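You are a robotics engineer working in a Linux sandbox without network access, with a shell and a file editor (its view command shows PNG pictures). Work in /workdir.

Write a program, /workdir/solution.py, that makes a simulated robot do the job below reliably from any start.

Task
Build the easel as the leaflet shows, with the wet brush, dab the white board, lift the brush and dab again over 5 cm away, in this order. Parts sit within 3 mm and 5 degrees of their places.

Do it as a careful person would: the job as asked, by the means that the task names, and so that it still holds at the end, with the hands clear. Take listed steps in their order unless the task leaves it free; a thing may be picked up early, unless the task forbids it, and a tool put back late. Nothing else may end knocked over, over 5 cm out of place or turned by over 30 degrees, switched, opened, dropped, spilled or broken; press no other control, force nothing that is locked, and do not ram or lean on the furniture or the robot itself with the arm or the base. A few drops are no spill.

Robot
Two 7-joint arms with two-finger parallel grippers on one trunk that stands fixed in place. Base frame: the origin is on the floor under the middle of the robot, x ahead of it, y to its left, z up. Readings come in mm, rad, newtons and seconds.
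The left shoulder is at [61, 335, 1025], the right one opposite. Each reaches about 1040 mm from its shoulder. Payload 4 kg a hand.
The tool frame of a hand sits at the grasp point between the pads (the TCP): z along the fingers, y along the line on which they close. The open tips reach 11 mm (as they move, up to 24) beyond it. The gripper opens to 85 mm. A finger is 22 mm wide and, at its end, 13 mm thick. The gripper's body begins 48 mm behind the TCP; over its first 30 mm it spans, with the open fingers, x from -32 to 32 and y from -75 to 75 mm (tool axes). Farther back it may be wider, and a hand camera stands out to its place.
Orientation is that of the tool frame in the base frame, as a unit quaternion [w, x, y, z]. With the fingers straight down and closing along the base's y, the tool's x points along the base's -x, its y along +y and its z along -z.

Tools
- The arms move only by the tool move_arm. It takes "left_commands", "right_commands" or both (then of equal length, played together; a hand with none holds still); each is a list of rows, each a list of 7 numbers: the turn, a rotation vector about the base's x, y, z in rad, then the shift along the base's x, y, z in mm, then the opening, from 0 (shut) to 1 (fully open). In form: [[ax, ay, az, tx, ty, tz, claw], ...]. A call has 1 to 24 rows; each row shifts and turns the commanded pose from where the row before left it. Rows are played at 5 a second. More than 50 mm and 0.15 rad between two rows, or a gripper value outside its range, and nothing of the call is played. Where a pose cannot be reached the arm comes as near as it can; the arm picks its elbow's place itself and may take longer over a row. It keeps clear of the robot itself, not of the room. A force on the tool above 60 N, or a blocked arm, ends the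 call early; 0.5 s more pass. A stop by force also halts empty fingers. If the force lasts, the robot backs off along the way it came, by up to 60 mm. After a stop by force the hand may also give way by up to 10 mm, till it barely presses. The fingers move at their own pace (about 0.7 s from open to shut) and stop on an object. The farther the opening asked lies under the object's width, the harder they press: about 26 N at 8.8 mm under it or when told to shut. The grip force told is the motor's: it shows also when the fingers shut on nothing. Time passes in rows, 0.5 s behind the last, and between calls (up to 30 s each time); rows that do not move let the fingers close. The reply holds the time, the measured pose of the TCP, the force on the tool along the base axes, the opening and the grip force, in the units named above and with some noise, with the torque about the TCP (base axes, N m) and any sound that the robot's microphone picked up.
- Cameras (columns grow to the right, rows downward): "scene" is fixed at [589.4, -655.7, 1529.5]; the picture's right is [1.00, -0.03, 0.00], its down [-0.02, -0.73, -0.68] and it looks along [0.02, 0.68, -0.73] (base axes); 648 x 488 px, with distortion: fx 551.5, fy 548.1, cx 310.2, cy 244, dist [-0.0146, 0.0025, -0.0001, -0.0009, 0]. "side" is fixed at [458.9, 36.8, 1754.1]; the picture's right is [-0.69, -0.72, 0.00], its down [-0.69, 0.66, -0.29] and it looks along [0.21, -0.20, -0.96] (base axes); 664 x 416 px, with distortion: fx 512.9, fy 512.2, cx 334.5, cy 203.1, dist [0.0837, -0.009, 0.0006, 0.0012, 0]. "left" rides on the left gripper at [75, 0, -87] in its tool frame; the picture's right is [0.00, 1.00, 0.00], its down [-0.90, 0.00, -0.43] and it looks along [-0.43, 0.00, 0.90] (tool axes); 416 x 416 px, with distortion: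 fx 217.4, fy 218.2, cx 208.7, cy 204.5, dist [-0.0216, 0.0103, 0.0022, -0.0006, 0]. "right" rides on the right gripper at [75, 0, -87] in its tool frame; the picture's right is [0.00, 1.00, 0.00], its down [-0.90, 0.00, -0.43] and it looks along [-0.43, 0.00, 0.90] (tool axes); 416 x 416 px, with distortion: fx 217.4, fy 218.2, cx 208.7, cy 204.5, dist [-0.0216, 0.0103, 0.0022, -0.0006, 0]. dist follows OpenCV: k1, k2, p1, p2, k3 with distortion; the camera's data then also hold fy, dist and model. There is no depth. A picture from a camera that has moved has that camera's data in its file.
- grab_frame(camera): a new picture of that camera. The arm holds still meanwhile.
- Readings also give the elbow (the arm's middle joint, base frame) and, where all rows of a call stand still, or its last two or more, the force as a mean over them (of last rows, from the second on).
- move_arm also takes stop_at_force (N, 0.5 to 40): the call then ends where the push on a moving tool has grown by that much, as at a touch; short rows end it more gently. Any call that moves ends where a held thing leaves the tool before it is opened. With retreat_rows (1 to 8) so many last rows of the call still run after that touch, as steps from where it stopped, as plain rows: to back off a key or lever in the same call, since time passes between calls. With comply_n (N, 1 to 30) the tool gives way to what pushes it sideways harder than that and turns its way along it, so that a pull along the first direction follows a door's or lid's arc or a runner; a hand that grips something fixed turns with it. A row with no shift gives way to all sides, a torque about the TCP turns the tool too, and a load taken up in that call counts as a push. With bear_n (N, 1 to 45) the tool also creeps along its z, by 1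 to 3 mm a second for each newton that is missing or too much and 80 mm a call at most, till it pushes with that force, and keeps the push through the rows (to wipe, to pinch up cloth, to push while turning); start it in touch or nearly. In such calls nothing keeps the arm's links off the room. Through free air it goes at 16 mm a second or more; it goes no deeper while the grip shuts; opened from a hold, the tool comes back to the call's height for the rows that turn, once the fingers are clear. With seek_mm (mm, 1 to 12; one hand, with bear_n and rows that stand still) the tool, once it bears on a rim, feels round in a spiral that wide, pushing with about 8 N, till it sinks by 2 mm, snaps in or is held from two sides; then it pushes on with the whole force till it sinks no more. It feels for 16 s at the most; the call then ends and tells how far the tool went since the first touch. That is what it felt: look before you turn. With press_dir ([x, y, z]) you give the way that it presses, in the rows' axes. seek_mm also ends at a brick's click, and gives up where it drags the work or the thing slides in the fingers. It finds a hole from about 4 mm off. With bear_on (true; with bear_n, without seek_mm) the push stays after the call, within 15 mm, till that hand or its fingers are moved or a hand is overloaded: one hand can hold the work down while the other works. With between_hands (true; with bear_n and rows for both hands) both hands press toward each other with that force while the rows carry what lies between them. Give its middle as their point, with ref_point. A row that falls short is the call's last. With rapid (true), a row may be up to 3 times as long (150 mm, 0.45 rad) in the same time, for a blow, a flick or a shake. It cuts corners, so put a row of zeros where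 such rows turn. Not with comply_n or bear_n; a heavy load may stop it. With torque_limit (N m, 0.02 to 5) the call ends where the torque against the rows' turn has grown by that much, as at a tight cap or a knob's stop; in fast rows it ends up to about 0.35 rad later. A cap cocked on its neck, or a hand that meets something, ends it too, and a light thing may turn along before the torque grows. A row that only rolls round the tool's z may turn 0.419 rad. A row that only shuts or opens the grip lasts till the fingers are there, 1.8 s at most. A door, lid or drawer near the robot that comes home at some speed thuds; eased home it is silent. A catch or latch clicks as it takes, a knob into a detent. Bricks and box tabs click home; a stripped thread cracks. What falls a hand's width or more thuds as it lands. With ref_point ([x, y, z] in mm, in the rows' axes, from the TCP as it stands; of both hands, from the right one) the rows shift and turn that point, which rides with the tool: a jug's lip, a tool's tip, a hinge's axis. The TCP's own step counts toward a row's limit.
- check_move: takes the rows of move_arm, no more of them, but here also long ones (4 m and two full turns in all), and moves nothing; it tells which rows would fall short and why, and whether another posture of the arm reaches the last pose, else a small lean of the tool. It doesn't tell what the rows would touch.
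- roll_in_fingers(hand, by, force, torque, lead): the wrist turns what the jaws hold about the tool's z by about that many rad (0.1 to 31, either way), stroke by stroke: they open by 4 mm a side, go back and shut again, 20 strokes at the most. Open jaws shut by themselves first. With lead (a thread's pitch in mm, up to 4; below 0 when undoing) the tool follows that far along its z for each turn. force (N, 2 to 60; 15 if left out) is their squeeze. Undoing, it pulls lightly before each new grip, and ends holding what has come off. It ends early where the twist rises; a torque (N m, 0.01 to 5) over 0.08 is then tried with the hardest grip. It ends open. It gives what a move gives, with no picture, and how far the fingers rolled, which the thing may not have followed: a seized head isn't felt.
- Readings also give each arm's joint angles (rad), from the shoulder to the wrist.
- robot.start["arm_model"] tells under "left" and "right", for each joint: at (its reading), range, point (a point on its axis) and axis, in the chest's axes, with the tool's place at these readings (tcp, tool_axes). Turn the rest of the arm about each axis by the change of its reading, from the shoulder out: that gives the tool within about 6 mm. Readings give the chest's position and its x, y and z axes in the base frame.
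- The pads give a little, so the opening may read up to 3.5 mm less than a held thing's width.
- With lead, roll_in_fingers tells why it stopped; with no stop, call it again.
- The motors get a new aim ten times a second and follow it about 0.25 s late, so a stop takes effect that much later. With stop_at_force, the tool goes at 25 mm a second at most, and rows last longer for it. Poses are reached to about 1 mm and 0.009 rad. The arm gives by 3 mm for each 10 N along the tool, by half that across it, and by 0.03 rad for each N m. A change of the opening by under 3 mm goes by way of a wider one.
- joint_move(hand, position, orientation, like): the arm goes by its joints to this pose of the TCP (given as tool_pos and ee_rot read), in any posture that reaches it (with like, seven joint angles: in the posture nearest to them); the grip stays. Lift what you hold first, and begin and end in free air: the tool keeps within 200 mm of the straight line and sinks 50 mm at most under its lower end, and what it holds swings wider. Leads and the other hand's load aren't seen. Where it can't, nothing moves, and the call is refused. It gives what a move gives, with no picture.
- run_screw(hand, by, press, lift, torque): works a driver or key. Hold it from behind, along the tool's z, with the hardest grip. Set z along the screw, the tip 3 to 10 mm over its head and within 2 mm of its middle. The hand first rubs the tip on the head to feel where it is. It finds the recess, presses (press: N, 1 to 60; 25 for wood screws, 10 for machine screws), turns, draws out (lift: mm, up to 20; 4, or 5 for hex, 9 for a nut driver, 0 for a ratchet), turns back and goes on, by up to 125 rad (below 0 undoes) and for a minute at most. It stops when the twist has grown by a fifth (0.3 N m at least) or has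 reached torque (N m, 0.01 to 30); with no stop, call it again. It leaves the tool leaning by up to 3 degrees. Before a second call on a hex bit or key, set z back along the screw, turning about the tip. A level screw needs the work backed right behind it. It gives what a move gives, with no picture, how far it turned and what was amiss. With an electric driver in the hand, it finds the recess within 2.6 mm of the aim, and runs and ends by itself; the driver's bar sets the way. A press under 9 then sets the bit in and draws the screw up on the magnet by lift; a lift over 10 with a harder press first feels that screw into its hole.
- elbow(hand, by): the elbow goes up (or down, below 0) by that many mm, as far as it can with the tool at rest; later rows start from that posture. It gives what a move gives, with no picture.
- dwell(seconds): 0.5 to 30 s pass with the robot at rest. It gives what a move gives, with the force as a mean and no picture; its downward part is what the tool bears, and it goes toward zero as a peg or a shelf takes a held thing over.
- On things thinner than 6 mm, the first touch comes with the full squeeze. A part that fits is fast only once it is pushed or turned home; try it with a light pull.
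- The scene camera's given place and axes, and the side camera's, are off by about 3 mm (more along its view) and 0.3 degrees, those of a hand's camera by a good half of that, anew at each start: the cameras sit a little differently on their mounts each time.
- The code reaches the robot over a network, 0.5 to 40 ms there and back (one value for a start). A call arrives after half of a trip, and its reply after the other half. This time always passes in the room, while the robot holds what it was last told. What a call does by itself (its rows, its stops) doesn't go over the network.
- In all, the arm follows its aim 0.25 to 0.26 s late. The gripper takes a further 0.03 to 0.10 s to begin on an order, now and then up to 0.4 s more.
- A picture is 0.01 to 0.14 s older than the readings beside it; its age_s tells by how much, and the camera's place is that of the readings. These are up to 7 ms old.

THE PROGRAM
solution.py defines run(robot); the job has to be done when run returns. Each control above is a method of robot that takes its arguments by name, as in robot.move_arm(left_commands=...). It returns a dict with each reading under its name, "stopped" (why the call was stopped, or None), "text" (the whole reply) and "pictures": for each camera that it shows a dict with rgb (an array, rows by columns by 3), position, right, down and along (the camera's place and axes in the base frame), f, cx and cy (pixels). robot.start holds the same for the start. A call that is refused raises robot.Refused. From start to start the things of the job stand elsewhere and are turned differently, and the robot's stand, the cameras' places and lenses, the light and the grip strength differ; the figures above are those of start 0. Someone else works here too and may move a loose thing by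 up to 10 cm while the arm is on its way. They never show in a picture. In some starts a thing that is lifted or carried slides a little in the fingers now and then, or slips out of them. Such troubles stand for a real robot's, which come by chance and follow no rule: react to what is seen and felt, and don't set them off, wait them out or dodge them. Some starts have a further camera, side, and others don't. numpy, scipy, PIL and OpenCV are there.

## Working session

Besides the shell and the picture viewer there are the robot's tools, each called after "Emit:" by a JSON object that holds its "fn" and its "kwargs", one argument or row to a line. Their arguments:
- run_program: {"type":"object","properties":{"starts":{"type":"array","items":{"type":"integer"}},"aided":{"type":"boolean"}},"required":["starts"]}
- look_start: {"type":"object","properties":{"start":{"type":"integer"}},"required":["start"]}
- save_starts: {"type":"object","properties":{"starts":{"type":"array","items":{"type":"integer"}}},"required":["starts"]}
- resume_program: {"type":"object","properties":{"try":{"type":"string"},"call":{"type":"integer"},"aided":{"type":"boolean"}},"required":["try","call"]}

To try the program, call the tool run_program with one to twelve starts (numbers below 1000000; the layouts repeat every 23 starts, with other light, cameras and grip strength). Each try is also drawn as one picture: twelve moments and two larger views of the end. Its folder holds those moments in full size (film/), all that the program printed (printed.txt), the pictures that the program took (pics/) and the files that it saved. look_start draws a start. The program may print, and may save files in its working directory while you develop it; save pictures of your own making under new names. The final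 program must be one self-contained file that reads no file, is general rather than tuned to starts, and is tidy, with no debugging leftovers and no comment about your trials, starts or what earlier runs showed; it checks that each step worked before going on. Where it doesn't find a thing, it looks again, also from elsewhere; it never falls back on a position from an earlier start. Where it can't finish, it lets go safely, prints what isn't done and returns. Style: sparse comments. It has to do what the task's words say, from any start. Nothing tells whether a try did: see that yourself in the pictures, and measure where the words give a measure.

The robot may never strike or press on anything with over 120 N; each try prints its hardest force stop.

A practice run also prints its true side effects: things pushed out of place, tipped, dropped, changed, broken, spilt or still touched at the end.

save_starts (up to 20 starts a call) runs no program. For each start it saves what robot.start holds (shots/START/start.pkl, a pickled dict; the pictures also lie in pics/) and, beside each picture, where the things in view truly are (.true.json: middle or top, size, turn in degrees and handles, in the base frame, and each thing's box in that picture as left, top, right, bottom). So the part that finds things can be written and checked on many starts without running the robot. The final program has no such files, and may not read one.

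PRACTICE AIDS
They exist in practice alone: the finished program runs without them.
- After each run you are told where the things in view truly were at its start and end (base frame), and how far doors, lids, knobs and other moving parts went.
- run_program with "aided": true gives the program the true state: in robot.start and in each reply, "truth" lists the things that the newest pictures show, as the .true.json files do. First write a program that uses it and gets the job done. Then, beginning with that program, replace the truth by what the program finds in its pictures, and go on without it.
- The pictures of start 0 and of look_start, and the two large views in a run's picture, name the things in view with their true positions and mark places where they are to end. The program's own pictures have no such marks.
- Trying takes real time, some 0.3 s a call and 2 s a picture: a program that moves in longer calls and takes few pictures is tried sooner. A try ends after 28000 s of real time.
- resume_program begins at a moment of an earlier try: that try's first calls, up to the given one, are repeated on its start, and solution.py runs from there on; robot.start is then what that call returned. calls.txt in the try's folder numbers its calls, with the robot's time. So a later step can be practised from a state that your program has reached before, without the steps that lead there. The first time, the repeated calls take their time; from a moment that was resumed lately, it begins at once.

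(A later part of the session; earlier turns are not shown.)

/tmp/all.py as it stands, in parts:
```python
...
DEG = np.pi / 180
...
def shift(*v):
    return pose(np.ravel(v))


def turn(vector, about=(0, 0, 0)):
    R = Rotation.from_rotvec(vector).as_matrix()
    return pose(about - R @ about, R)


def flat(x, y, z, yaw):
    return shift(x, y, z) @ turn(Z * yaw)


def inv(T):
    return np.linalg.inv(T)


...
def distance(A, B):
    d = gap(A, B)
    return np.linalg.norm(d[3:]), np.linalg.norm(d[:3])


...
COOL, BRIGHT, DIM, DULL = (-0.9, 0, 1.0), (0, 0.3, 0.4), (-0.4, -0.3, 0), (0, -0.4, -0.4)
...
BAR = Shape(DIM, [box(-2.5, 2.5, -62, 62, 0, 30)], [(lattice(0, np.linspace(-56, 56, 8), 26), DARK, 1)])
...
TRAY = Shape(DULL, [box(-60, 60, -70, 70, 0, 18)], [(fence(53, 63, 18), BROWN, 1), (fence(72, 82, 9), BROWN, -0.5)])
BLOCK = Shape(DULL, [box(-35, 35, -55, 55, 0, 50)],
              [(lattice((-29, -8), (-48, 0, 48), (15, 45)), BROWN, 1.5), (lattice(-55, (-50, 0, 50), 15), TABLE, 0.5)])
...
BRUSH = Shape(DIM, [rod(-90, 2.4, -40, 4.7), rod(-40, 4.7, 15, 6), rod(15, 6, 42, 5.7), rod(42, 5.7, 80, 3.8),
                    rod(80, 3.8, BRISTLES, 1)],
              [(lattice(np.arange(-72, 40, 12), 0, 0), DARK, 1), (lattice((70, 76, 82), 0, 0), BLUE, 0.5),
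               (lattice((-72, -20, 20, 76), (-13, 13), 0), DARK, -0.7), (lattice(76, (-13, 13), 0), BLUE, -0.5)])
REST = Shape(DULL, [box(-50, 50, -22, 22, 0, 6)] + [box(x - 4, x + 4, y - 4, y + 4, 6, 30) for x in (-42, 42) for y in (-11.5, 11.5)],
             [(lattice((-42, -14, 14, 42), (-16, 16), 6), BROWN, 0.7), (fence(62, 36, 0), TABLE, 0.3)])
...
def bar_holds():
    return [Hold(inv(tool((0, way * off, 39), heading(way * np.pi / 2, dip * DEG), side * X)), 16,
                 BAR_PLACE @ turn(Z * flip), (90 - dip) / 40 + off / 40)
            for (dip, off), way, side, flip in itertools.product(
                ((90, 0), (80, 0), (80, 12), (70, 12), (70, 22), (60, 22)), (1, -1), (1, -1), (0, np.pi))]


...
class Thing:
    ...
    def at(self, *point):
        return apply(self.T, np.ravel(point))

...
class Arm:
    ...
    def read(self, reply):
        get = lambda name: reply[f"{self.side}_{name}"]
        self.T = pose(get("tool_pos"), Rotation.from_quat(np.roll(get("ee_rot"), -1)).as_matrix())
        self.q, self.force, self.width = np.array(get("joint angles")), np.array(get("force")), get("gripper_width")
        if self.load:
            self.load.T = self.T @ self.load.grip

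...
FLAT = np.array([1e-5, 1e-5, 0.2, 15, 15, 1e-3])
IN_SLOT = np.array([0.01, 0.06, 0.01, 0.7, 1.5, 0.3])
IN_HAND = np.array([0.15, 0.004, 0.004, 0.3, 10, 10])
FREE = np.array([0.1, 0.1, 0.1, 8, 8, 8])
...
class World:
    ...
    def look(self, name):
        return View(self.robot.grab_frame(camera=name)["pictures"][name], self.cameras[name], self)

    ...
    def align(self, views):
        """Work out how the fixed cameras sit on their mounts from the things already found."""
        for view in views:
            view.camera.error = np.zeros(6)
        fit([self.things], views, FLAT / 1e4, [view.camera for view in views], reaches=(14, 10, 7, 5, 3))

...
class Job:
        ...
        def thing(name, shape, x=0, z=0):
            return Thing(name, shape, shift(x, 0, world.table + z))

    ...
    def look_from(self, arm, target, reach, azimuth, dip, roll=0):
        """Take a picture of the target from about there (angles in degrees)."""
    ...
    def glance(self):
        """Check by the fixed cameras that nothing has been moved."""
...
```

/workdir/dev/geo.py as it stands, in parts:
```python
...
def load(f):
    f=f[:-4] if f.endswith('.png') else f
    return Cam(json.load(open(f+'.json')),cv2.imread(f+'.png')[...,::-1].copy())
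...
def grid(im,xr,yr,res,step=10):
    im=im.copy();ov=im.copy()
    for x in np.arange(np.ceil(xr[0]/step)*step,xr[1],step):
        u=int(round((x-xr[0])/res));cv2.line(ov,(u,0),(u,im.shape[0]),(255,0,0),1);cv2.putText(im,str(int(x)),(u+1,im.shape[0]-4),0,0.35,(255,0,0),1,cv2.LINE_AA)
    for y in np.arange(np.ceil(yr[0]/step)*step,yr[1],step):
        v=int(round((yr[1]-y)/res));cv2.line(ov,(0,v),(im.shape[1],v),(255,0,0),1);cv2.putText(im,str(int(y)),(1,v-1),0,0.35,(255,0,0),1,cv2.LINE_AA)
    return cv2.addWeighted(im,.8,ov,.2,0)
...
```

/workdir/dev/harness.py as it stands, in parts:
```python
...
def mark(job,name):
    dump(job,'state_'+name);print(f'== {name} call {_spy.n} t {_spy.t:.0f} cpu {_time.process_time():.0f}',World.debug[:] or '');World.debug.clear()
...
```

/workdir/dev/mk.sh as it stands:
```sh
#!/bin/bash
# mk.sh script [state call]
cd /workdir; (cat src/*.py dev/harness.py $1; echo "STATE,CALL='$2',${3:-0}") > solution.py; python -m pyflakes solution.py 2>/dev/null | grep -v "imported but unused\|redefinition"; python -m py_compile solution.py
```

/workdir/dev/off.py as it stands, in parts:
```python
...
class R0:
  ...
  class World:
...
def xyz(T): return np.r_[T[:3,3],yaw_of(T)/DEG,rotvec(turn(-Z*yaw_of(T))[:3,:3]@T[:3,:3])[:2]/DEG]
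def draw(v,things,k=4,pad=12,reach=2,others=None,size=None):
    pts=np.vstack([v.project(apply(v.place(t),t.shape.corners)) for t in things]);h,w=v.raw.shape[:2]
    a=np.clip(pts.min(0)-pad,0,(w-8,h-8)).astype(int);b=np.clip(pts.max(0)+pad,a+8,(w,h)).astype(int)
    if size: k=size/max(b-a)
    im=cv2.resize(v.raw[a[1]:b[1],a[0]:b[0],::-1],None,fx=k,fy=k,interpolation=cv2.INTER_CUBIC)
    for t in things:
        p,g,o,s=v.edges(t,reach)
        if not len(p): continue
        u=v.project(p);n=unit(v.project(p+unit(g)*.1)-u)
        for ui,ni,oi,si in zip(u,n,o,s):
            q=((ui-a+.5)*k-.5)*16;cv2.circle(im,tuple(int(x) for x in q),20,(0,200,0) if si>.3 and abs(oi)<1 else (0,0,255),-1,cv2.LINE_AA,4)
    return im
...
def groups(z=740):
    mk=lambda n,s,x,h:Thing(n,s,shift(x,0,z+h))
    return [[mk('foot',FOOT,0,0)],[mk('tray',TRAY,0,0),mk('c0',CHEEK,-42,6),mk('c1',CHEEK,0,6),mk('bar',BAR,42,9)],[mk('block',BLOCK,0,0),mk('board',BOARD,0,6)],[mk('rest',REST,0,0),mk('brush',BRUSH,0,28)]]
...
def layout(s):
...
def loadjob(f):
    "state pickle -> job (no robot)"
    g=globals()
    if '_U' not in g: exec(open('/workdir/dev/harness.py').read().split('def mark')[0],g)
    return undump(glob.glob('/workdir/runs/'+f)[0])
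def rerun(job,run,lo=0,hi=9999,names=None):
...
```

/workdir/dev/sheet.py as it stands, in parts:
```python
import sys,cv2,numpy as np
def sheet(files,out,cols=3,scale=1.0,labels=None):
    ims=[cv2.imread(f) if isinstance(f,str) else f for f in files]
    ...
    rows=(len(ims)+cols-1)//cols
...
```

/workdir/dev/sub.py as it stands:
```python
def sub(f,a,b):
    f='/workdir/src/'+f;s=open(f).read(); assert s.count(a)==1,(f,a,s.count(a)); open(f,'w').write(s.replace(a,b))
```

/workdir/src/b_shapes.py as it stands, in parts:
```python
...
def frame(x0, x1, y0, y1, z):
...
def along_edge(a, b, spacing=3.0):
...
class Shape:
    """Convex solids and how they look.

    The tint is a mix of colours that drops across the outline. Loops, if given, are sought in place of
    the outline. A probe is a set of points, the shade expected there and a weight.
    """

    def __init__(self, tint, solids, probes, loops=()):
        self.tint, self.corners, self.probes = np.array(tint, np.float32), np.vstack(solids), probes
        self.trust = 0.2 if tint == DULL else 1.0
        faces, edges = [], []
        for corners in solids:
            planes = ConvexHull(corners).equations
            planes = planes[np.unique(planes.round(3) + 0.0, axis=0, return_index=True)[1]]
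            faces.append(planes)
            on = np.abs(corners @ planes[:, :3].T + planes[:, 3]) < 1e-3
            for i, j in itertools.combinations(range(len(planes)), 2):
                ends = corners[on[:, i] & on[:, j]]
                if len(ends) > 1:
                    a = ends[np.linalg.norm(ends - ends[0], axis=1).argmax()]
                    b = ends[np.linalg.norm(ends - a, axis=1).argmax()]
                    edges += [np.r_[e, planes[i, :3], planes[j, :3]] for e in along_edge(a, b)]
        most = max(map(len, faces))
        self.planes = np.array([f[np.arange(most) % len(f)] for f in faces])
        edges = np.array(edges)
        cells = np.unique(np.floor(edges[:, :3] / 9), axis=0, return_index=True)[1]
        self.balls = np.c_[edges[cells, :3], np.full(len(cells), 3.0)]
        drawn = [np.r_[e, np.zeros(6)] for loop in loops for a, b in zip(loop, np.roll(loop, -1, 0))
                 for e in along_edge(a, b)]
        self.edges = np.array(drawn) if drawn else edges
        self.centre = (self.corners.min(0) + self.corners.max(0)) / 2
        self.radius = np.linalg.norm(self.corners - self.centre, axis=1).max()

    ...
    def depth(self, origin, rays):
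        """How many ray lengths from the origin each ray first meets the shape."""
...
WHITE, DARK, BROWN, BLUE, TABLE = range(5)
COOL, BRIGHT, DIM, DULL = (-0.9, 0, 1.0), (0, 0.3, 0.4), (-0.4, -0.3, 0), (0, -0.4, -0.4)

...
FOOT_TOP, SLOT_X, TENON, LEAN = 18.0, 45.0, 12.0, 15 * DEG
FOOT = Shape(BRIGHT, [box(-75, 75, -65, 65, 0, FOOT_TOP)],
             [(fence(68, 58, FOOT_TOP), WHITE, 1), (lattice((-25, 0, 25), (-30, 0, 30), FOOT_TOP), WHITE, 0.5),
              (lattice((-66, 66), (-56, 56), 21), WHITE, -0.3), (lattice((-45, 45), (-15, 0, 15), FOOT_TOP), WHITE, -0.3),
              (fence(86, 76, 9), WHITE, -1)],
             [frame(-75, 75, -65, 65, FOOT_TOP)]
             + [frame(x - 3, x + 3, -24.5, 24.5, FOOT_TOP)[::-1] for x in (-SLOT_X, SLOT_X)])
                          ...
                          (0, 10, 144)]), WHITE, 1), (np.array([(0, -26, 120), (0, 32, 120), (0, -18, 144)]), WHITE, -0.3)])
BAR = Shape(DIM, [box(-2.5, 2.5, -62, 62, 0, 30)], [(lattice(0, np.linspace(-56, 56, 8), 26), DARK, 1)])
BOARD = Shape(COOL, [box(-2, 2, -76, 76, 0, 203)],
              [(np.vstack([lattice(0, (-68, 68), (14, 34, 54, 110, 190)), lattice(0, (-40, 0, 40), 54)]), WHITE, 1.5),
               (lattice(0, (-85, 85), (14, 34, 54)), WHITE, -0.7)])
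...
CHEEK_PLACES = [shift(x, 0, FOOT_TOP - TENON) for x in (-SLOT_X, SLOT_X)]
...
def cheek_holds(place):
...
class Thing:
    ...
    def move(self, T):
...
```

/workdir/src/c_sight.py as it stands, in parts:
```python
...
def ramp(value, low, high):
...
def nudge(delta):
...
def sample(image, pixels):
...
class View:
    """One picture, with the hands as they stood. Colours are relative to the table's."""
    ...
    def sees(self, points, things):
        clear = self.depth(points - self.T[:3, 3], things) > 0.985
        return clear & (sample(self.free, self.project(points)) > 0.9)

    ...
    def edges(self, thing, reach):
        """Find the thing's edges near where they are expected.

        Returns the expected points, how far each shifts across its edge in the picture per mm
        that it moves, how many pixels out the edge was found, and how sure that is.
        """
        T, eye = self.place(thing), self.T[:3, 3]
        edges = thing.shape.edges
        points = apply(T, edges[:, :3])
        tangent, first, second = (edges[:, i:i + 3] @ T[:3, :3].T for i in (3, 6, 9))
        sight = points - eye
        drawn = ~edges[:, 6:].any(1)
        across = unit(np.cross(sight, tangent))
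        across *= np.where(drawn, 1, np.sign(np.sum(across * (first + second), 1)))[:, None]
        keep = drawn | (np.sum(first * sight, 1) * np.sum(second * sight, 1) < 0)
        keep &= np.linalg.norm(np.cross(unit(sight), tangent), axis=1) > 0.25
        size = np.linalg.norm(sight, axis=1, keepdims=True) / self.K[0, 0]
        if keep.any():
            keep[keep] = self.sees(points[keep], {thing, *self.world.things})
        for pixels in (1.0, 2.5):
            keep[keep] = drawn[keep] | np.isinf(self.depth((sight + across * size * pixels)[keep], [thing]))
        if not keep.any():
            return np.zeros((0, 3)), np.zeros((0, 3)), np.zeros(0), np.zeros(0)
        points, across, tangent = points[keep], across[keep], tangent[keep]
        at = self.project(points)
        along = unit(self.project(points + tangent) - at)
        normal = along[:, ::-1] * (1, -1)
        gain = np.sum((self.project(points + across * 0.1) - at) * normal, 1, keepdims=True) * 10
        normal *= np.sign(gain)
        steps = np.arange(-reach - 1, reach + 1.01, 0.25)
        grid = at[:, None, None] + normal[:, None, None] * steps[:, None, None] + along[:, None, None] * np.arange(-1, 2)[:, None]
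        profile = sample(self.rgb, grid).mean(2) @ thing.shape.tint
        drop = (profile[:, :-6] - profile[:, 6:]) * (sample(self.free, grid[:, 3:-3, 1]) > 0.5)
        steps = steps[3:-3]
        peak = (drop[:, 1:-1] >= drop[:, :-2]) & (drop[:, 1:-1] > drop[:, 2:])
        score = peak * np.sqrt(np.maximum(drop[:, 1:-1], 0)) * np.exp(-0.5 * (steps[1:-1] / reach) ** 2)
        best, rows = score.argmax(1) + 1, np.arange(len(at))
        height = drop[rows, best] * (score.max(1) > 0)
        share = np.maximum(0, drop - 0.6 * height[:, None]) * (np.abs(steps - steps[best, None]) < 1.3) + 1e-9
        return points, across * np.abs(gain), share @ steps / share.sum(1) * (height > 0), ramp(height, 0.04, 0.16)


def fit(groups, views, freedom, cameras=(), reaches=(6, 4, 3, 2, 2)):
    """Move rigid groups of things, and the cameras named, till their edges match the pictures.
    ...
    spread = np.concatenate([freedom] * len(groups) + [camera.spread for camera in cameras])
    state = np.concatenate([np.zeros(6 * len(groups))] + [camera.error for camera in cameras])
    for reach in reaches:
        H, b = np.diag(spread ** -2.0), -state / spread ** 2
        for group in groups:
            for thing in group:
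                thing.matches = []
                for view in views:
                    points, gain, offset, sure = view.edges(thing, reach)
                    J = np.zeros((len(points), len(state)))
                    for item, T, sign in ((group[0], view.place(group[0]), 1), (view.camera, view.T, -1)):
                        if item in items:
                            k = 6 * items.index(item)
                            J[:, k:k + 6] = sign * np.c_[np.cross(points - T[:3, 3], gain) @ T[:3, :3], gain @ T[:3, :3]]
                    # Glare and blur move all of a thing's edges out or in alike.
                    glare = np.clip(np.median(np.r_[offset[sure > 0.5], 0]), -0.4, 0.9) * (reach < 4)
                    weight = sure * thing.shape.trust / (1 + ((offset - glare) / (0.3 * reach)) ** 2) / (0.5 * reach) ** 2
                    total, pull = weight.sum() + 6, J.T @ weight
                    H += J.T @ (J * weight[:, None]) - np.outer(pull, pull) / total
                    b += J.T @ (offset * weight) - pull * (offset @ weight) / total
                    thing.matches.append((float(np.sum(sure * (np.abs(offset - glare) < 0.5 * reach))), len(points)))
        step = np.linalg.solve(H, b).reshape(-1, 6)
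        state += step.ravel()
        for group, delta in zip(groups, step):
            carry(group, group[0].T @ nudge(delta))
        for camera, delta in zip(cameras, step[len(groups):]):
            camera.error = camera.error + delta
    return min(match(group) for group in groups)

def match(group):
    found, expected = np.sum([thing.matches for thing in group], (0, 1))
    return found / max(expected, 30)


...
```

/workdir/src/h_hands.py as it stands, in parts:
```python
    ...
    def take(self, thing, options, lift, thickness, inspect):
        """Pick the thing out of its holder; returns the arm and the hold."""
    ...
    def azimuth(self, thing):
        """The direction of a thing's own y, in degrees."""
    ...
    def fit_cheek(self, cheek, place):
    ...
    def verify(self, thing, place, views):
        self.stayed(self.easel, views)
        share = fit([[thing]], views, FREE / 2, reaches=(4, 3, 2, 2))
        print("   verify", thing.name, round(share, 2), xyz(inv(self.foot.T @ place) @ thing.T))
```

View /workdir/out/a.png

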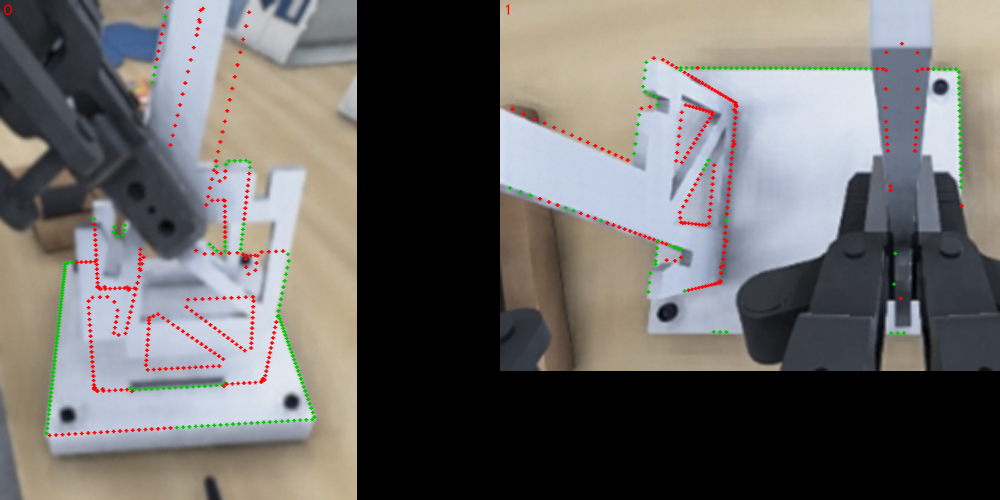

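```bash
cd /workdir; python - <<'E'
import sys;sys.path.insert(0,'dev')
from sub import sub
sub('b_shapes.py','''        self.trust = 0.2 if tint == DULL else 1.0
''','''        self.trust = 0.2 if tint == DULL else 1.0
        self.white = probes[0][1] == WHITE
''')
sub('c_sight.py','''        that it moves, how many pixels out the edge was found, and how sure that is.
''','''        that it moves, how many pixels out the edge was found, how sure that is, and how plain it should be.
''')
sub('c_sight.py','''            return np.zeros((0, 3)), np.zeros((0, 3)), np.zeros(0), np.zeros(0)
        points, across, tangent = points[keep], across[keep], tangent[keep]
''','''            return np.zeros((0, 3)), np.zeros((0, 3)), np.zeros(0), np.zeros(0), np.zeros(0)
        alike = [other for other in self.world.things if other is not thing and other.shape.white and thing.shape.white]
        faint = np.isfinite(self.depth((sight + across * size * 2)[keep], alike))
        points, across, tangent = points[keep], across[keep], tangent[keep]
''')
sub('c_sight.py','''        profile = sample(self.rgb, grid).mean(2) @ thing.shape.tint
        drop = (profile[:, :-6] - profile[:, 6:]) * (sample(self.free, grid[:, 3:-3, 1]) > 0.5)
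''','''        profile = sample(self.rgb, grid).mean(2)
        change = profile[:, :-6] - profile[:, 6:]
        drop = np.where(faint[:, None], np.abs(change[..., 1]) * 1.5, change @ thing.shape.tint)
        drop *= sample(self.free, grid[:, 3:-3, 1]) > 0.5
''')
sub('c_sight.py','''        return points, across * np.abs(gain), share @ steps / share.sum(1) * (height > 0), ramp(height, 0.04, 0.16)
''','''        plain = np.where(faint, 0.3, 1.0)
        return points, across * np.abs(gain), share @ steps / share.sum(1) * (height > 0), ramp(height, 0.04, 0.16) * plain, plain
''')
sub('c_sight.py','points, gain, offset, sure = view.edges(thing, reach)','points, gain, offset, sure, plain = view.edges(thing, reach)')
sub('c_sight.py','< 0.5 * reach))), len(points)))','< 0.5 * reach))), plain.sum()))')
E
sed -i 's/p,g,o,s=v.edges(t,reach)/p,g,o,s,pl=v.edges(t,reach);s=s\/pl/' dev/off.py
cat > /tmp/t.py <<'E'
exec(open('/workdir/dev/off.py').read())
job=loadjob('019*/state_cheek0.pkl');w=job.world
c=job.cheeks[1];job.groups[1].remove(c);job.cheeks[0].T=job.foot.T@CHEEK_PLACES[0]
V,log=rerun(job,'019',95,96,('left','right'))
a=job.left;a.load=c;c.holder=a;c.grip=cheek_holds(None)[8].grip
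for h in cheek_holds(None):
    T=a.T@h.grip;d=distance(T,job.foot.T@CHEEK_PLACES[1]@shift(Z*32))
    if d[1]<.05 and d[0]<6: c.grip=h.grip;print(d)
c.T=T0=a.T@c.grip
rng=np.random.default_rng(0)
for k in range(8):
    d=np.r_[rng.normal()*.03,0,0,0,rng.normal()*3,rng.normal()*3]*(k>0);c.move(T0@nudge(d))
    s=fit([[c]],V,IN_HAND,reaches=(6,4,3,2,2));print(d,round(s,2),xyz(inv(T0)@c.T),np.array(c.matches).ravel())
print(fit([job.easel],V,FLAT),[np.array(t.matches).ravel() for t in job.easel])
sheet([draw(v,job.easel+[c],size=600,pad=20) for v in V[-4:]],'out/a.png',2)
E
python /tmp/t.py
```

```text
(np.float64(1.540431810548367), np.float64(0.006928455979371711))
[ 0.  0.  0.  0. -0.  0.] 0.66 [ 0.15  0.81  1.94 -0.02  0.11  0.11] [ 73.51 118.2   14.49  15.8 ]
[ 0.    0.    0.    0.   -1.61  1.08] 0.67 [ 0.15  0.8   1.95 -0.02  0.11  0.11] [ 74.58 117.2   14.48  15.8 ]
[ 0.04  0.    0.    0.    2.84 -2.11] 0.66 [ 0.15  0.83  1.93 -0.01  0.11  0.11] [ 73.6  118.2   14.59  15.8 ]
[-0.04  0.    0.    0.   -1.87  0.12] 0.66 [ 0.15  0.8   1.94 -0.02  0.11  0.11] [ 73.56 118.2   14.5   15.8 ]
[-0.07  0.    0.    0.   -0.66 -3.74] 0.57 [ 0.21  0.82  1.42 -0.02  0.02  0.09] [ 61.33 114.9   14.16  16.9 ]
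[-0.02  0.    0.    0.   -1.63 -0.95] 0.66 [ 0.15  0.79  1.91 -0.02  0.1   0.11] [ 73.87 118.2   14.6   15.8 ]
[ 0.01  0.    0.    0.    3.13 -0.39] 0.66 [ 0.15  0.88  1.93 -0.01  0.14  0.11] [ 74.8  119.2   14.47  15.8 ]
[ 0.04  0.    0.    0.   -2.    1.05] 0.57 [ 0.12  1.    2.05 -0.02  0.6   0.12] [ 63.89 117.2   10.89  13.2 ]
0.7727981456737278 [array([136.2 , 174.  ,  68.96,  75.4 ]), array([32.05, 49.8 , 69.52, 97.7 ])]
```

View /workdir/out/a.png

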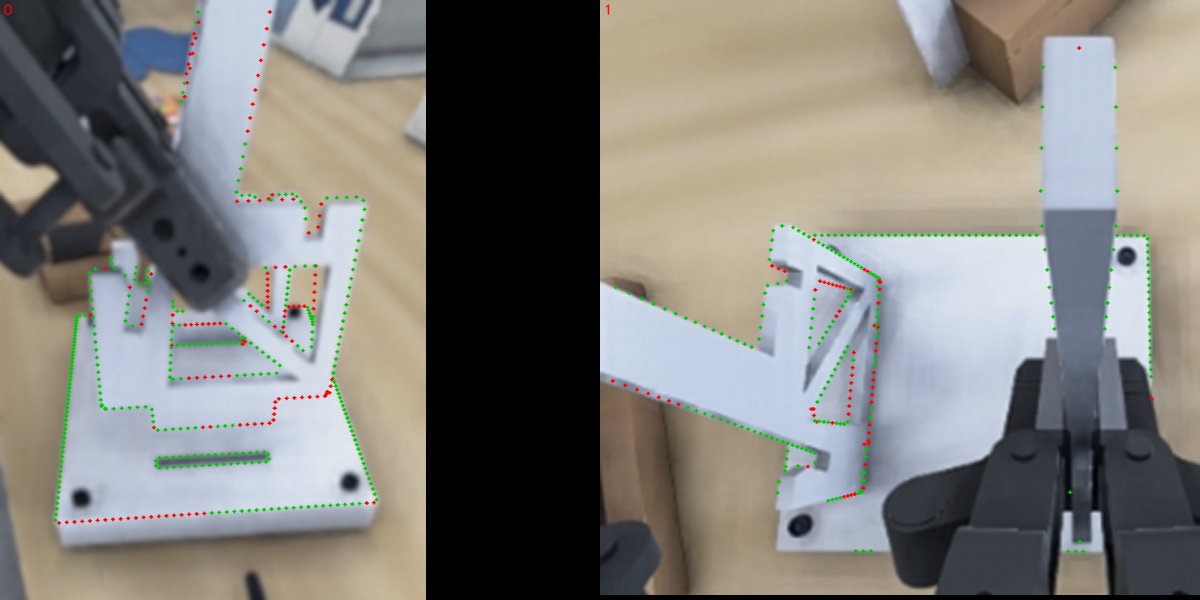

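```bash
cd /workdir; grep == runs/019*/printed.txt | cut -c1-40; python - <<'E'
import sys;sys.path.insert(0,'dev')
from sub import sub
sub('h_hands.py','''        print("   verify", thing.name, round(share, 2), xyz(inv(self.foot.T @ place) @ thing.T))
''','''        print("   verify", thing.name, round(share, 2), xyz(inv(self.foot.T @ place) @ thing.T))
        thing.T = self.foot.T @ place
''')
E
cat > /tmp/x.py <<'E'
def go(job):
    job.cheeks[0].T=job.foot.T@CHEEK_PLACES[0]
    for k in(1,): job.fit_cheek(job.cheeks[k],CHEEK_PLACES[k]);mark(job,f'cheek{k}')
    job.glance()
    arm, hold = job.take(job.bar, lambda: {job.left: bar_holds()}, 30, 5, job.inspect_tray)
    mark(job,'barheld')
    arm.move(shift(0,0,230)@arm.aim);arm.move(shift(-60,-160,0)@arm.aim)
    for az in (70,100):
        job.look_from(job.right, job.bar.at(0,0,10), 170, az, 20)
    job.world.look('left');mark(job,'barseen')
    for k in (0,1): job.look_from(job.right, job.cheeks[1].at(0,0,70), 190, job.azimuth(job.foot)+90, 20+15*k)
E
dev/mk.sh /tmp/x.py '019*/state_cheek0.pkl' 77
```

```text
== survey call 46 t 107 cpu 26 [(0.62, 0
== cheek0 call 77 t 162 cpu 31 [np.float
== end call 123 t 244 cpu 52 [np.float64
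```

Emit:
{"fn": "resume_program", "kwargs": {
  "try": "019_start16",
  "call": 77,
  "aided": true
}}

```text
start 16: the program ran to its end; ended at 250 s after 55 calls; force stops 0; side effects: none; picture: runs/020_start16/film.png
truly, at the start (base frame, mm): easel foot middle [641.0, 61.0, 752.0], turned -105.0 degrees; easel cheek middle [655.0, 303.0, 827.0], turned -87.0 degrees; easel cheek middle [657.0, 261.0, 827.0], turned -87.0 degrees; cross bar middle [658.0, 219.0, 764.0], turned 3.0 degrees; white board middle [831.0, -15.0, 848.0], turned -56.0 degrees; wet brush middle [604.0, -136.0, 768.0], turned -100.0 degrees; brush rest middle [604.0, -136.0, 755.0], turned -100.0 degrees; easel parts holder middle [656.0, 261.0, 749.0], turned -87.0 degrees; grey joint bracket middle [625.0, -350.0, 756.0], turned -90.0 degrees; mini canvas middle [650.0, 485.0, 748.0], turned -85.0 degrees; mixing slab middle [745.0, -145.0, 746.0], turned -90.0 degrees
truly, at the end (base frame, mm): easel foot middle [641.0, 61.0, 752.0], turned -105.0 degrees; easel cheek middle [653.0, 104.0, 828.0], turned -105.0 degrees; easel cheek middle [630.0, 17.0, 828.0], turned -105.0 degrees; cross bar middle [658.0, 220.0, 764.0], turned 3.0 degrees; white board middle [831.0, -15.0, 848.0], turned -56.0 degrees; wet brush middle [604.0, -136.0, 768.0], turned -100.0 degrees; grey joint bracket middle [625.0, -350.0, 756.0], turned -90.0 degrees; grey joint bracket middle [625.0, -435.0, 756.0], turned -90.0 degrees; easel parts holder middle [656.0, 262.0, 749.0], turned -87.0 degrees; brush rest middle [604.0, -136.0, 755.0], turned -100.0 degrees; mini canvas middle [650.0, 485.0, 748.0], turned -85.0 degrees; blue servo middle [735.0, -365.0, 760.0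], turned -90.0 degrees; arm turntable middle [640.0, -545.0, 753.0], turned -90.0 degrees
tayed parts tray 0.72 [ 90. 158. 166. 212.  39.  41.] [ 0.99 -0.02  0.    0.19]
   hold cheek left 4 0.4 0.0 [ 0.63  0.56  0.48  2.08 -0.14 -0.06 -0.19]
   slot cheek 1.0 [-0.35 -0.27  0.02 -0.16 -0.21  0.19]
   slot cross bar 0.49 [ 0.57 -0.22  0.03 -0.34  0.03 -6.82]
   stayed parts tray 0.54 [ 21. 125. 105. 105.  18.  36.] [ 1.02  0.42  0.   -0.56]
   approach None [-0.66 -0.16  0.25  0.24  0.08 -0.02] [ 0.2 -0.5  0.5]
   width 4.8 [ 0.1 -0.4  0.7]
   lifted None 4.8 [0.4 0.1 0. ]
   stayed foot 0.68 [190. 245.  81. 153.] [-0.42 -0.61  0.    0.43]
   load cheek 0.72 [ 0.08  0.2   0.75 -0.01  0.26  0.02] [ 82. 119.  14.  15.]
   above [-0.42  0.35 15.65 -0.15  0.06  0.01]
   down False [ 0.43  0.67  0.75 -0.15  0.06  0.01] [-3.3  1.2  5.6]
   home True [ 0.55  0.81  0.71 -0.23  0.34 -0.17] [-0.1  0.5 -0.1]
   stayed foot 0.75 [204. 246. 179. 237.  86. 146.] [0.03 0.09 0.   0.06]
   verify cheek 0.7 [ 0.25  0.7   0.53 -0.72  0.26  0.07]
== cheek1 call 102 t 204 cpu 5 [np.float64(0.88), np.float64(0.56), np.float64(0.79), np.float64(0.79), (0.52, 0.56), (0.46, 0.55), (0.39, 0.41)]
   slot cross bar 0.91 [-0.13  0.15 -0.01  0.02  0.02  0.77]
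   stayed parts tray 0.4 [ 41. 181.  54.  58.] [ 0.75 -0.28 -0.    1.71]
   search parts tray
   hold cross bar left 0 0.0 0.0 [-0.09  0.89 -0.36  1.19  0.14  1.07 -0.25]
   slot cross bar 0.39 [ 0.78 -0.06  0.04  0.15  0.   -0.77]
   stayed parts tray 0.45 [ 67. 143.  20.  50.] [-0.9   0.77  0.    0.8 ]
   search parts tray
Traceback (most recent call last):
  File "solution.py", line 1255, in run
    go(job)
    ~~^^^^^
  File "solution.py", line 1263, in go
    arm, hold = job.take(job.bar, lambda: {job.left: bar_holds()}, 30, 5, job.inspect_tray)
                ~~~~~~~~^^^^^^^^^^^^^^^^^^^^^^^^^^^^^^^^^^^^^^^^^^^^^^^^^^^^^^^^^^^^^^^^^^^
  File "solution.py", line 1094, in take
    if not self.stayed(group, views[-1:]):
           ~~~~~~~~~~~^^^^^^^^^^^^^^^^^^^
  File "solution.py", line 1004, in stayed
    self.search(group, views)
    ~~~~~~~~~~~^^^^^^^^^^^^^^
  File "solution.py", line 990, in search
    raise Trouble(f"the {group[0].name} was not found again")
<run_path>.Trouble: the parts tray was not found again
== end call 132 t 250 cpu 13 [np.float64(0.85), np.float64(0.37), (0.67, 0.42), (0.5, 0.16), (0.47, 0.21), np.float64(0.81), np.float64(0.79), (0.72, 0.5), (0.55, 0.26), (0.5, 0.25), (0.71, 0.4), (0.56, 0.2), (0.54, 0.22), (0.72, 0.4), (0.56, 0.16), (0.55, 0.2), (0.73, 0.43), (0.57, 0.2), (0.54, 0.22)]
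```

```bash
cd /workdir; cat > /tmp/t.py <<'E'
exec(open('/workdir/dev/off.py').read())
job=loadjob('020*/state_cheek1.pkl');w=job.world
V,log=rerun(job,'020',26,46)
print([(v.i,v.name) for v in V])
g=job.groups[1];print(xyz(g[0].T),xyz(g[1].T))
g[0].T=flat(656.3,261.3,w.table,-87*DEG);g[1].T=g[0].T@shift(42,0,9)
sheet([draw(v,g,size=400,pad=15) for v in V[:9]],'out/a.png',3)
E
python /tmp/t.py
```

```text
[(26, 'scene'), (27, 'side'), (29, 'left'), (30, 'scene'), (31, 'side'), (35, 'left'), (36, 'scene'), (37, 'side'), (39, 'left'), (45, 'right')]
[655.55 259.03 740.84 -87.8    0.     0.  ] [657.68 216.71 749.87 -88.08  -0.09  -8.58]
```

View /workdir/out/a.png

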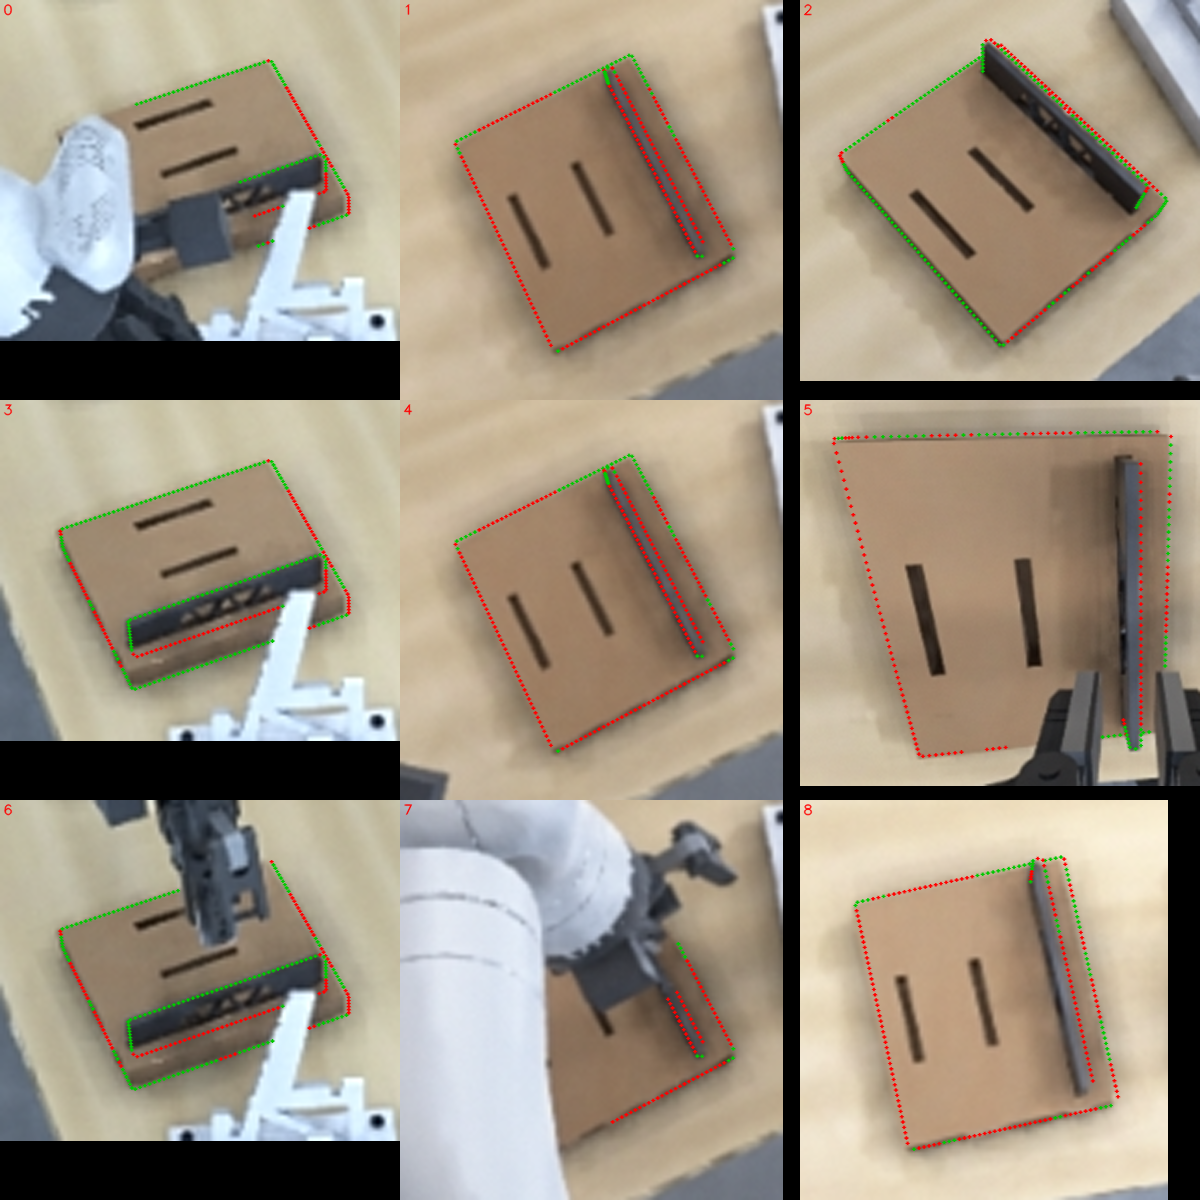

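```bash
cd /workdir; python - <<'E'
import sys;sys.path.insert(0,'dev')
from sub import sub
sub('c_sight.py','''        clear = self.depth(points - self.T[:3, 3], things) > 0.985
''','''        sight = points - self.T[:3, 3]
        clear = (1 - self.depth(sight, things)) * np.linalg.norm(sight, axis=1) < 2
''')
sub('c_sight.py','keep[keep] = self.sees(points[keep], {thing, *self.world.things})','keep[keep] = self.sees((points + 0.3 * across)[keep], {thing, *self.world.things})')
sub('c_sight.py','''    found, expected = np.sum([thing.matches for thing in group], (0, 1))
    return found / max(expected, 30)''','''    found, expected = sum(np.sum(thing.matches, 0) * np.sqrt(thing.shape.trust) for thing in group)
    return found / max(expected, 20)''')
E
cat > /tmp/t.py <<'E'
exec(open('/workdir/dev/off.py').read())
job=loadjob('020*/state_cheek1.pkl');w=job.world
V,log=rerun(job,'020',26,46)
g=job.groups[1]
g[0].T=flat(656.3,261.3,w.table,-87*DEG);g[1].T=g[0].T@shift(42,0,9)
S=[]
for s in range(0,40,2):
    st=pickle.load(open(f'shots/{s}/start.pkl','rb'));w2=World(R0(st));G,T=layout(s);w2.things=sum(G,[])
    vs=[View(st['pictures'][c],w2.cameras[c],w2) for c in w2.fixed];w2.align(vs);S.append((G,vs))
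def sh(t,vs):
    T=t.T;fit([[t]],vs,FLAT/1e4,reaches=(2.5,));t.T=T;m=np.array(t.matches);return m[:,0]/np.maximum(m[:,1],1)
for tint in[DULL,(.5,-.5,-.5),(.9,-.6,-.6),(1.2,-.8,-.7),(1.2,-1.4,-.1),(1.5,-1,-.7),(2,-1.5,-.8)]:
    for k in(TRAY,BLOCK,REST): k.tint=np.float32(tint)
    print(tint,sh(g[0],V),np.mean([[sh(G[k][0],vs) for k in(1,2,3)] for G,vs in S],0).ravel())
g[1].T=g[0].T@shift(42,0,9)@turn(-Y*.12,Z*4)
for tint in[DIM,(-.8,-.1,.4),(-.8,0,.5),(-.7,-.2,.3)]:
    for k in(BAR,BRUSH): k.tint=np.float32(tint)
    print(tint,sh(g[1],V),np.mean([[sh(G[k][-1],vs) for k in(1,3)] for G,vs in S],0).ravel())
E
python /tmp/t.py
```

```text
(0, -0.4, -0.4) [0.61 0.27 0.49 0.62 0.25 0.38 0.52 0.36 0.28 0.23] [0.84 0.63 0.84 0.78 0.82 0.87]
(0.5, -0.5, -0.5) [0.33 0.19 0.35 0.42 0.16 0.29 0.29 0.22 0.18 0.13] [0.67 0.49 0.76 0.7  0.72 0.76]
(0.9, -0.6, -0.6) [0.28 0.18 0.27 0.29 0.16 0.24 0.18 0.14 0.14 0.11] [0.48 0.39 0.62 0.59 0.59 0.62]
(1.2, -0.8, -0.7) [0.3  0.19 0.35 0.36 0.18 0.3  0.22 0.2  0.23 0.12] [0.55 0.47 0.69 0.67 0.65 0.72]
(1.2, -1.4, -0.1) [0.27 0.17 0.25 0.31 0.15 0.21 0.19 0.15 0.13 0.12] [0.48 0.39 0.6  0.55 0.57 0.6 ]
(1.5, -1, -0.7) [0.27 0.23 0.33 0.32 0.23 0.28 0.21 0.18 0.25 0.18] [0.46 0.43 0.61 0.62 0.59 0.65]
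(2, -1.5, -0.8) [0.5  0.39 0.53 0.55 0.36 0.42 0.37 0.34 0.42 0.27] [0.68 0.65 0.79 0.8  0.78 0.86]
(-0.4, -0.3, 0) [0.93 0.43 0.76 0.93 0.44 0.04 0.79 0.24 0.16 0.43] [0.79 0.34 0.8  0.87]
(-0.8, -0.1, 0.4) [0.94 0.49 0.8  0.94 0.5  0.05 0.81 0.32 0.43 0.5 ] [0.84 0.49 0.81 0.86]
(-0.8, 0, 0.5) [0.71 0.35 0.56 0.7  0.36 0.02 0.57 0.22 0.38 0.35] [0.64 0.4  0.67 0.66]
(-0.7, -0.2, 0.3) [0.96 0.52 0.84 0.97 0.53 0.04 0.87 0.33 0.37 0.53] [0.85 0.47 0.83 0.88]
```

```bash
cd /workdir; cat > /tmp/t.py <<'E'
exec(open('/workdir/dev/off.py').read())
job=loadjob('020*/state_cheek1.pkl');w=job.world
V,log=rerun(job,'020',26,52)
g=job.groups[1]
g[0].T=flat(656.3,261.3,w.table,-87*DEG);T0=g[1].T=g[0].T@shift(42,0,9)
BAR.tint=np.float32((-1.,-.2,.45))
g[1].T=T0@turn(-Y*.15,Z*4)
print(fit([[g[1]]],V,FREE/2),xyz(inv(T0)@g[1].T),np.array(g[1].matches).T)
print([(t['centre'],t['yaw'],t['tilt']) for t in log[35][2]['truth'] if 'bar' in t['name']])
sheet([draw(v,g[1:],size=500,pad=8) for v in V if v.name in('left','right')],'out/a.png',3)
E
python /tmp/t.py
```

```text
0.7420636509186946 [-0.84 -1.32 -0.26  0.25 -0.13 -0.49] [[25.97 22.   55.65 56.85 22.48 25.98 56.13  2.09 32.99 44.68 41.05]
 [26.   49.   57.   57.   49.   50.   57.   12.   49.   57.   57.  ]]
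[([658.0, 220.0, 764.0], 3.0, 0)]
```

View /workdir/out/a.png

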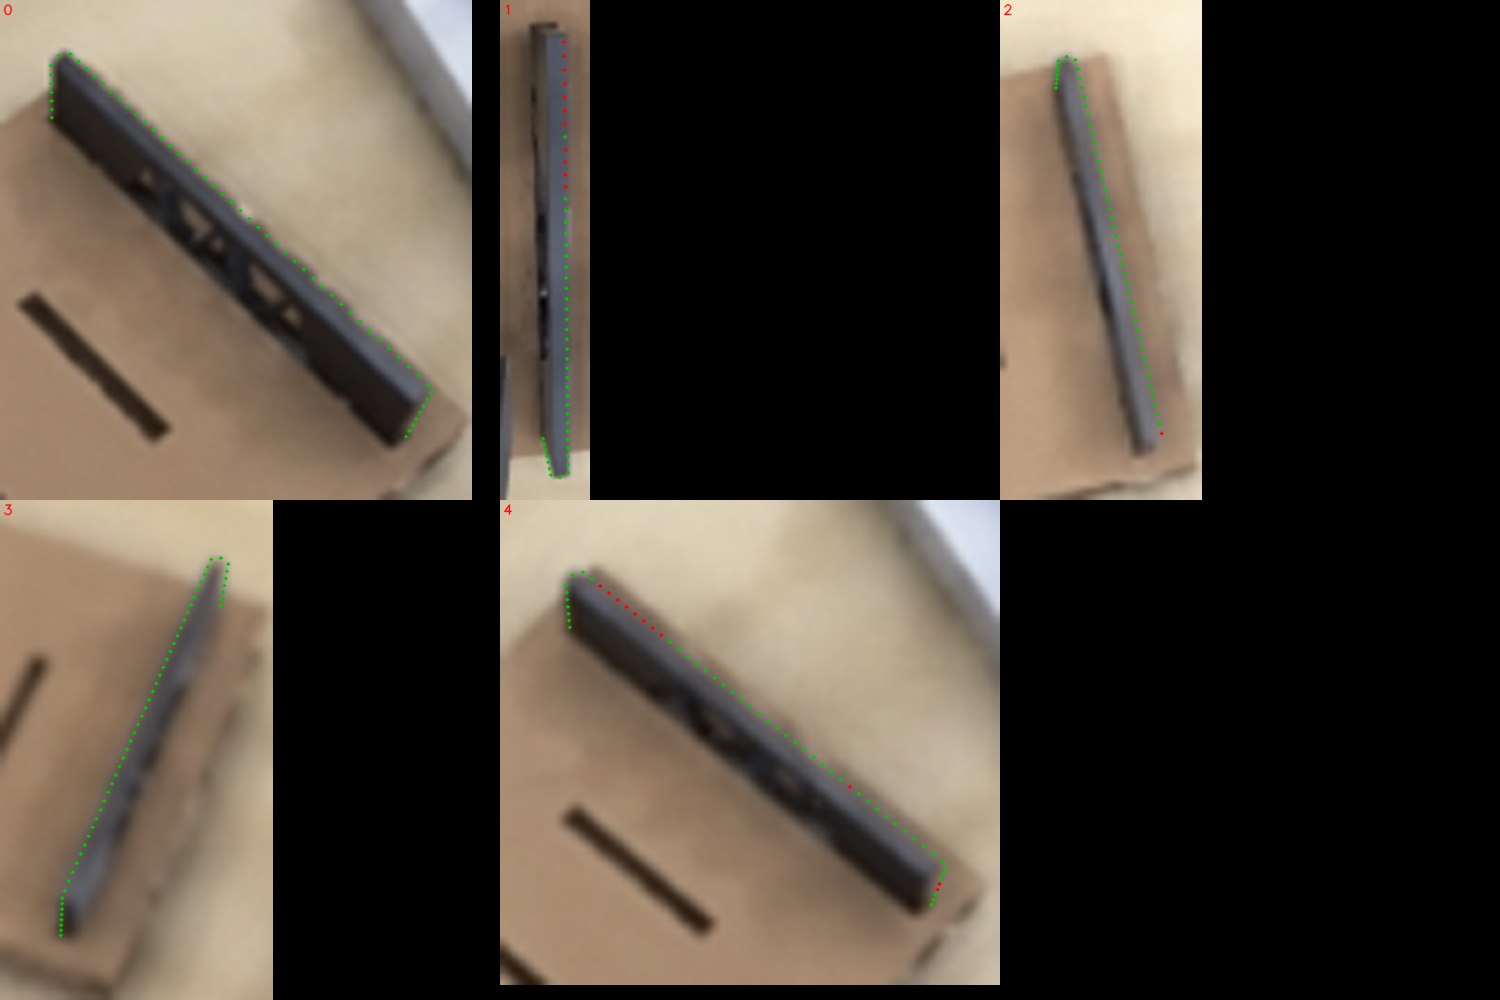

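```bash
cd /workdir; python - <<'E'
import sys;sys.path.insert(0,'dev')
from sub import sub
sub('b_shapes.py','''    The tint is a mix of colours that drops across the outline. Loops, if given, are sought in place of
    the outline. A probe is a set of points, the shade expected there and a weight.
    """

    def __init__(self, tint, solids, probes, loops=()):
        self.tint, self.corners, self.probes = np.array(tint, np.float32), np.vstack(solids), probes
''','''    A tint is a mix of colours that drops across the outline, or across a loop drawn on the shape.
    A probe is a set of points, the shade expected there and a weight.
    """

    def __init__(self, tint, solids, probes, loop_tint=None, loops=()):
        self.corners, self.probes = np.vstack(solids), probes
''')
sub('b_shapes.py','''        drawn = [np.r_[e, np.zeros(6)] for loop in loops for a, b in zip(loop, np.roll(loop, -1, 0))
                 for e in along_edge(a, b)]
        self.edges = np.array(drawn) if drawn else edges
''','''        drawn = [np.r_[e, np.zeros(6), loop_tint] for loop in loops for a, b in zip(loop, np.roll(loop, -1, 0))
                 for e in along_edge(a, b)]
        self.edges = np.array(drawn + [np.r_[e, tint] for e in edges if tint])
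''')
sub('b_shapes.py','FOOT = Shape(BRIGHT, [box','FOOT = Shape(None, [box')
sub('b_shapes.py','''WHITE, -1)],
             [frame(-75''','''WHITE, -1)],
             BRIGHT, [frame(-75''')
sub('b_shapes.py','''DARK, 1)])
BOARD''','''DARK, 1)],
            COOL, [frame(-2.5, 2.5, -62, 62, 30)])
BOARD''')
sub('b_shapes.py','(-0.4, -0.3, 0), (0, -0.4, -0.4)','(-0.9, -0.25, 0.4), (1.0, -1.1, -0.7)')
sub('c_sight.py','drawn = ~edges[:, 6:].any(1)','drawn = ~edges[:, 6:12].any(1)')
sub('c_sight.py','change @ thing.shape.tint)','np.sum(change * edges[keep, None, 12:], -1))')
E
cat > /tmp/t.py <<'E'
exec(open('/workdir/dev/off.py').read())
job=loadjob('020*/state_cheek1.pkl');w=job.world
V,log=rerun(job,'020',26,52)
g=job.groups[1]
g[0].T=flat(656.3,261.8,w.table,-87*DEG);T0=g[1].T=g[0].T@shift(42,0,9)
S=[]
for s in range(0,40,2):
    st=pickle.load(open(f'shots/{s}/start.pkl','rb'));w2=World(R0(st));G,T=layout(s);w2.things=sum(G,[])
    vs=[View(st['pictures'][c],w2.cameras[c],w2) for c in w2.fixed];w2.align(vs);S.append((G,vs))
def sh(t,vs):
    T=t.T;fit([[t]],vs,FLAT/1e4,reaches=(2.5,));t.T=T;m=np.array(t.matches);return m[:,0]/np.maximum(m[:,1],1)
for tint in[(0,-.7,-.7),(1,-1.1,-.7),(1.5,-1.5,-.8),(1.5,-1,-1.3),(1.5,-2.2,0),(2.5,-2,-1.2)]:
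    for k in(TRAY,BLOCK,REST): k.edges[:,12:]=tint
    print(tint,sh(g[0],V),np.mean([[sh(G[k][0],vs) for k in(1,2,3)] for G,vs in S],0).ravel())
print(sh(g[1],V),np.mean([[sh(G[k][-1],vs) for k in(1,3)] for G,vs in S],0).ravel())
for v in V:
    if v.name in('left','right'):
        g[1].T=T0;print(round(fit([[g[1]]],[v],IN_SLOT),2),xyz(inv(T0)@g[1].T))
E
python /tmp/t.py
```

```text
(0, -0.7, -0.7) [0.85 0.5  0.7  0.89 0.46 0.57 0.84 0.68 0.51 0.37 0.91] [0.96 0.86 0.91 0.87 0.9  0.94]
(1, -1.1, -0.7) [0.82 0.48 0.71 0.82 0.44 0.53 0.7  0.51 0.43 0.33 0.84] [0.9  0.78 0.89 0.86 0.88 0.94]
(1.5, -1.5, -0.8) [0.87 0.52 0.73 0.88 0.49 0.58 0.76 0.59 0.5  0.38 0.89] [0.92 0.83 0.9  0.88 0.89 0.95]
(1.5, -1, -1.3) [0.88 0.57 0.76 0.89 0.52 0.61 0.78 0.62 0.54 0.41 0.9 ] [0.92 0.84 0.91 0.89 0.9  0.96]
(1.5, -2.2, 0) [0.79 0.42 0.73 0.8  0.44 0.49 0.66 0.47 0.41 0.32 0.82] [0.89 0.76 0.88 0.84 0.86 0.92]
(2.5, -2, -1.2) [0.92 0.75 0.78 0.93 0.71 0.68 0.84 0.69 0.63 0.52 0.93] [0.93 0.88 0.92 0.91 0.92 0.97]
[0.52 0.51 0.62 0.52 0.52 0.53 0.49 0.37 0.41 0.44 0.46] [0.53 0.58 0.88 0.93]
0.65 [-0.07 -0.87 -0.05  0.04 -0.13 -1.79]
0.53 [-0.12 -0.4   0.02  0.03 -0.07  0.27]
0.61 [-0.23 -0.53 -0.02  0.05  0.01 -2.49]
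0.44 [-0.26 -0.99 -0.02  0.12  0.04  0.48]
0.55 [-0.13  0.04 -0.03 -0.11 -0.08 -2.48]
```

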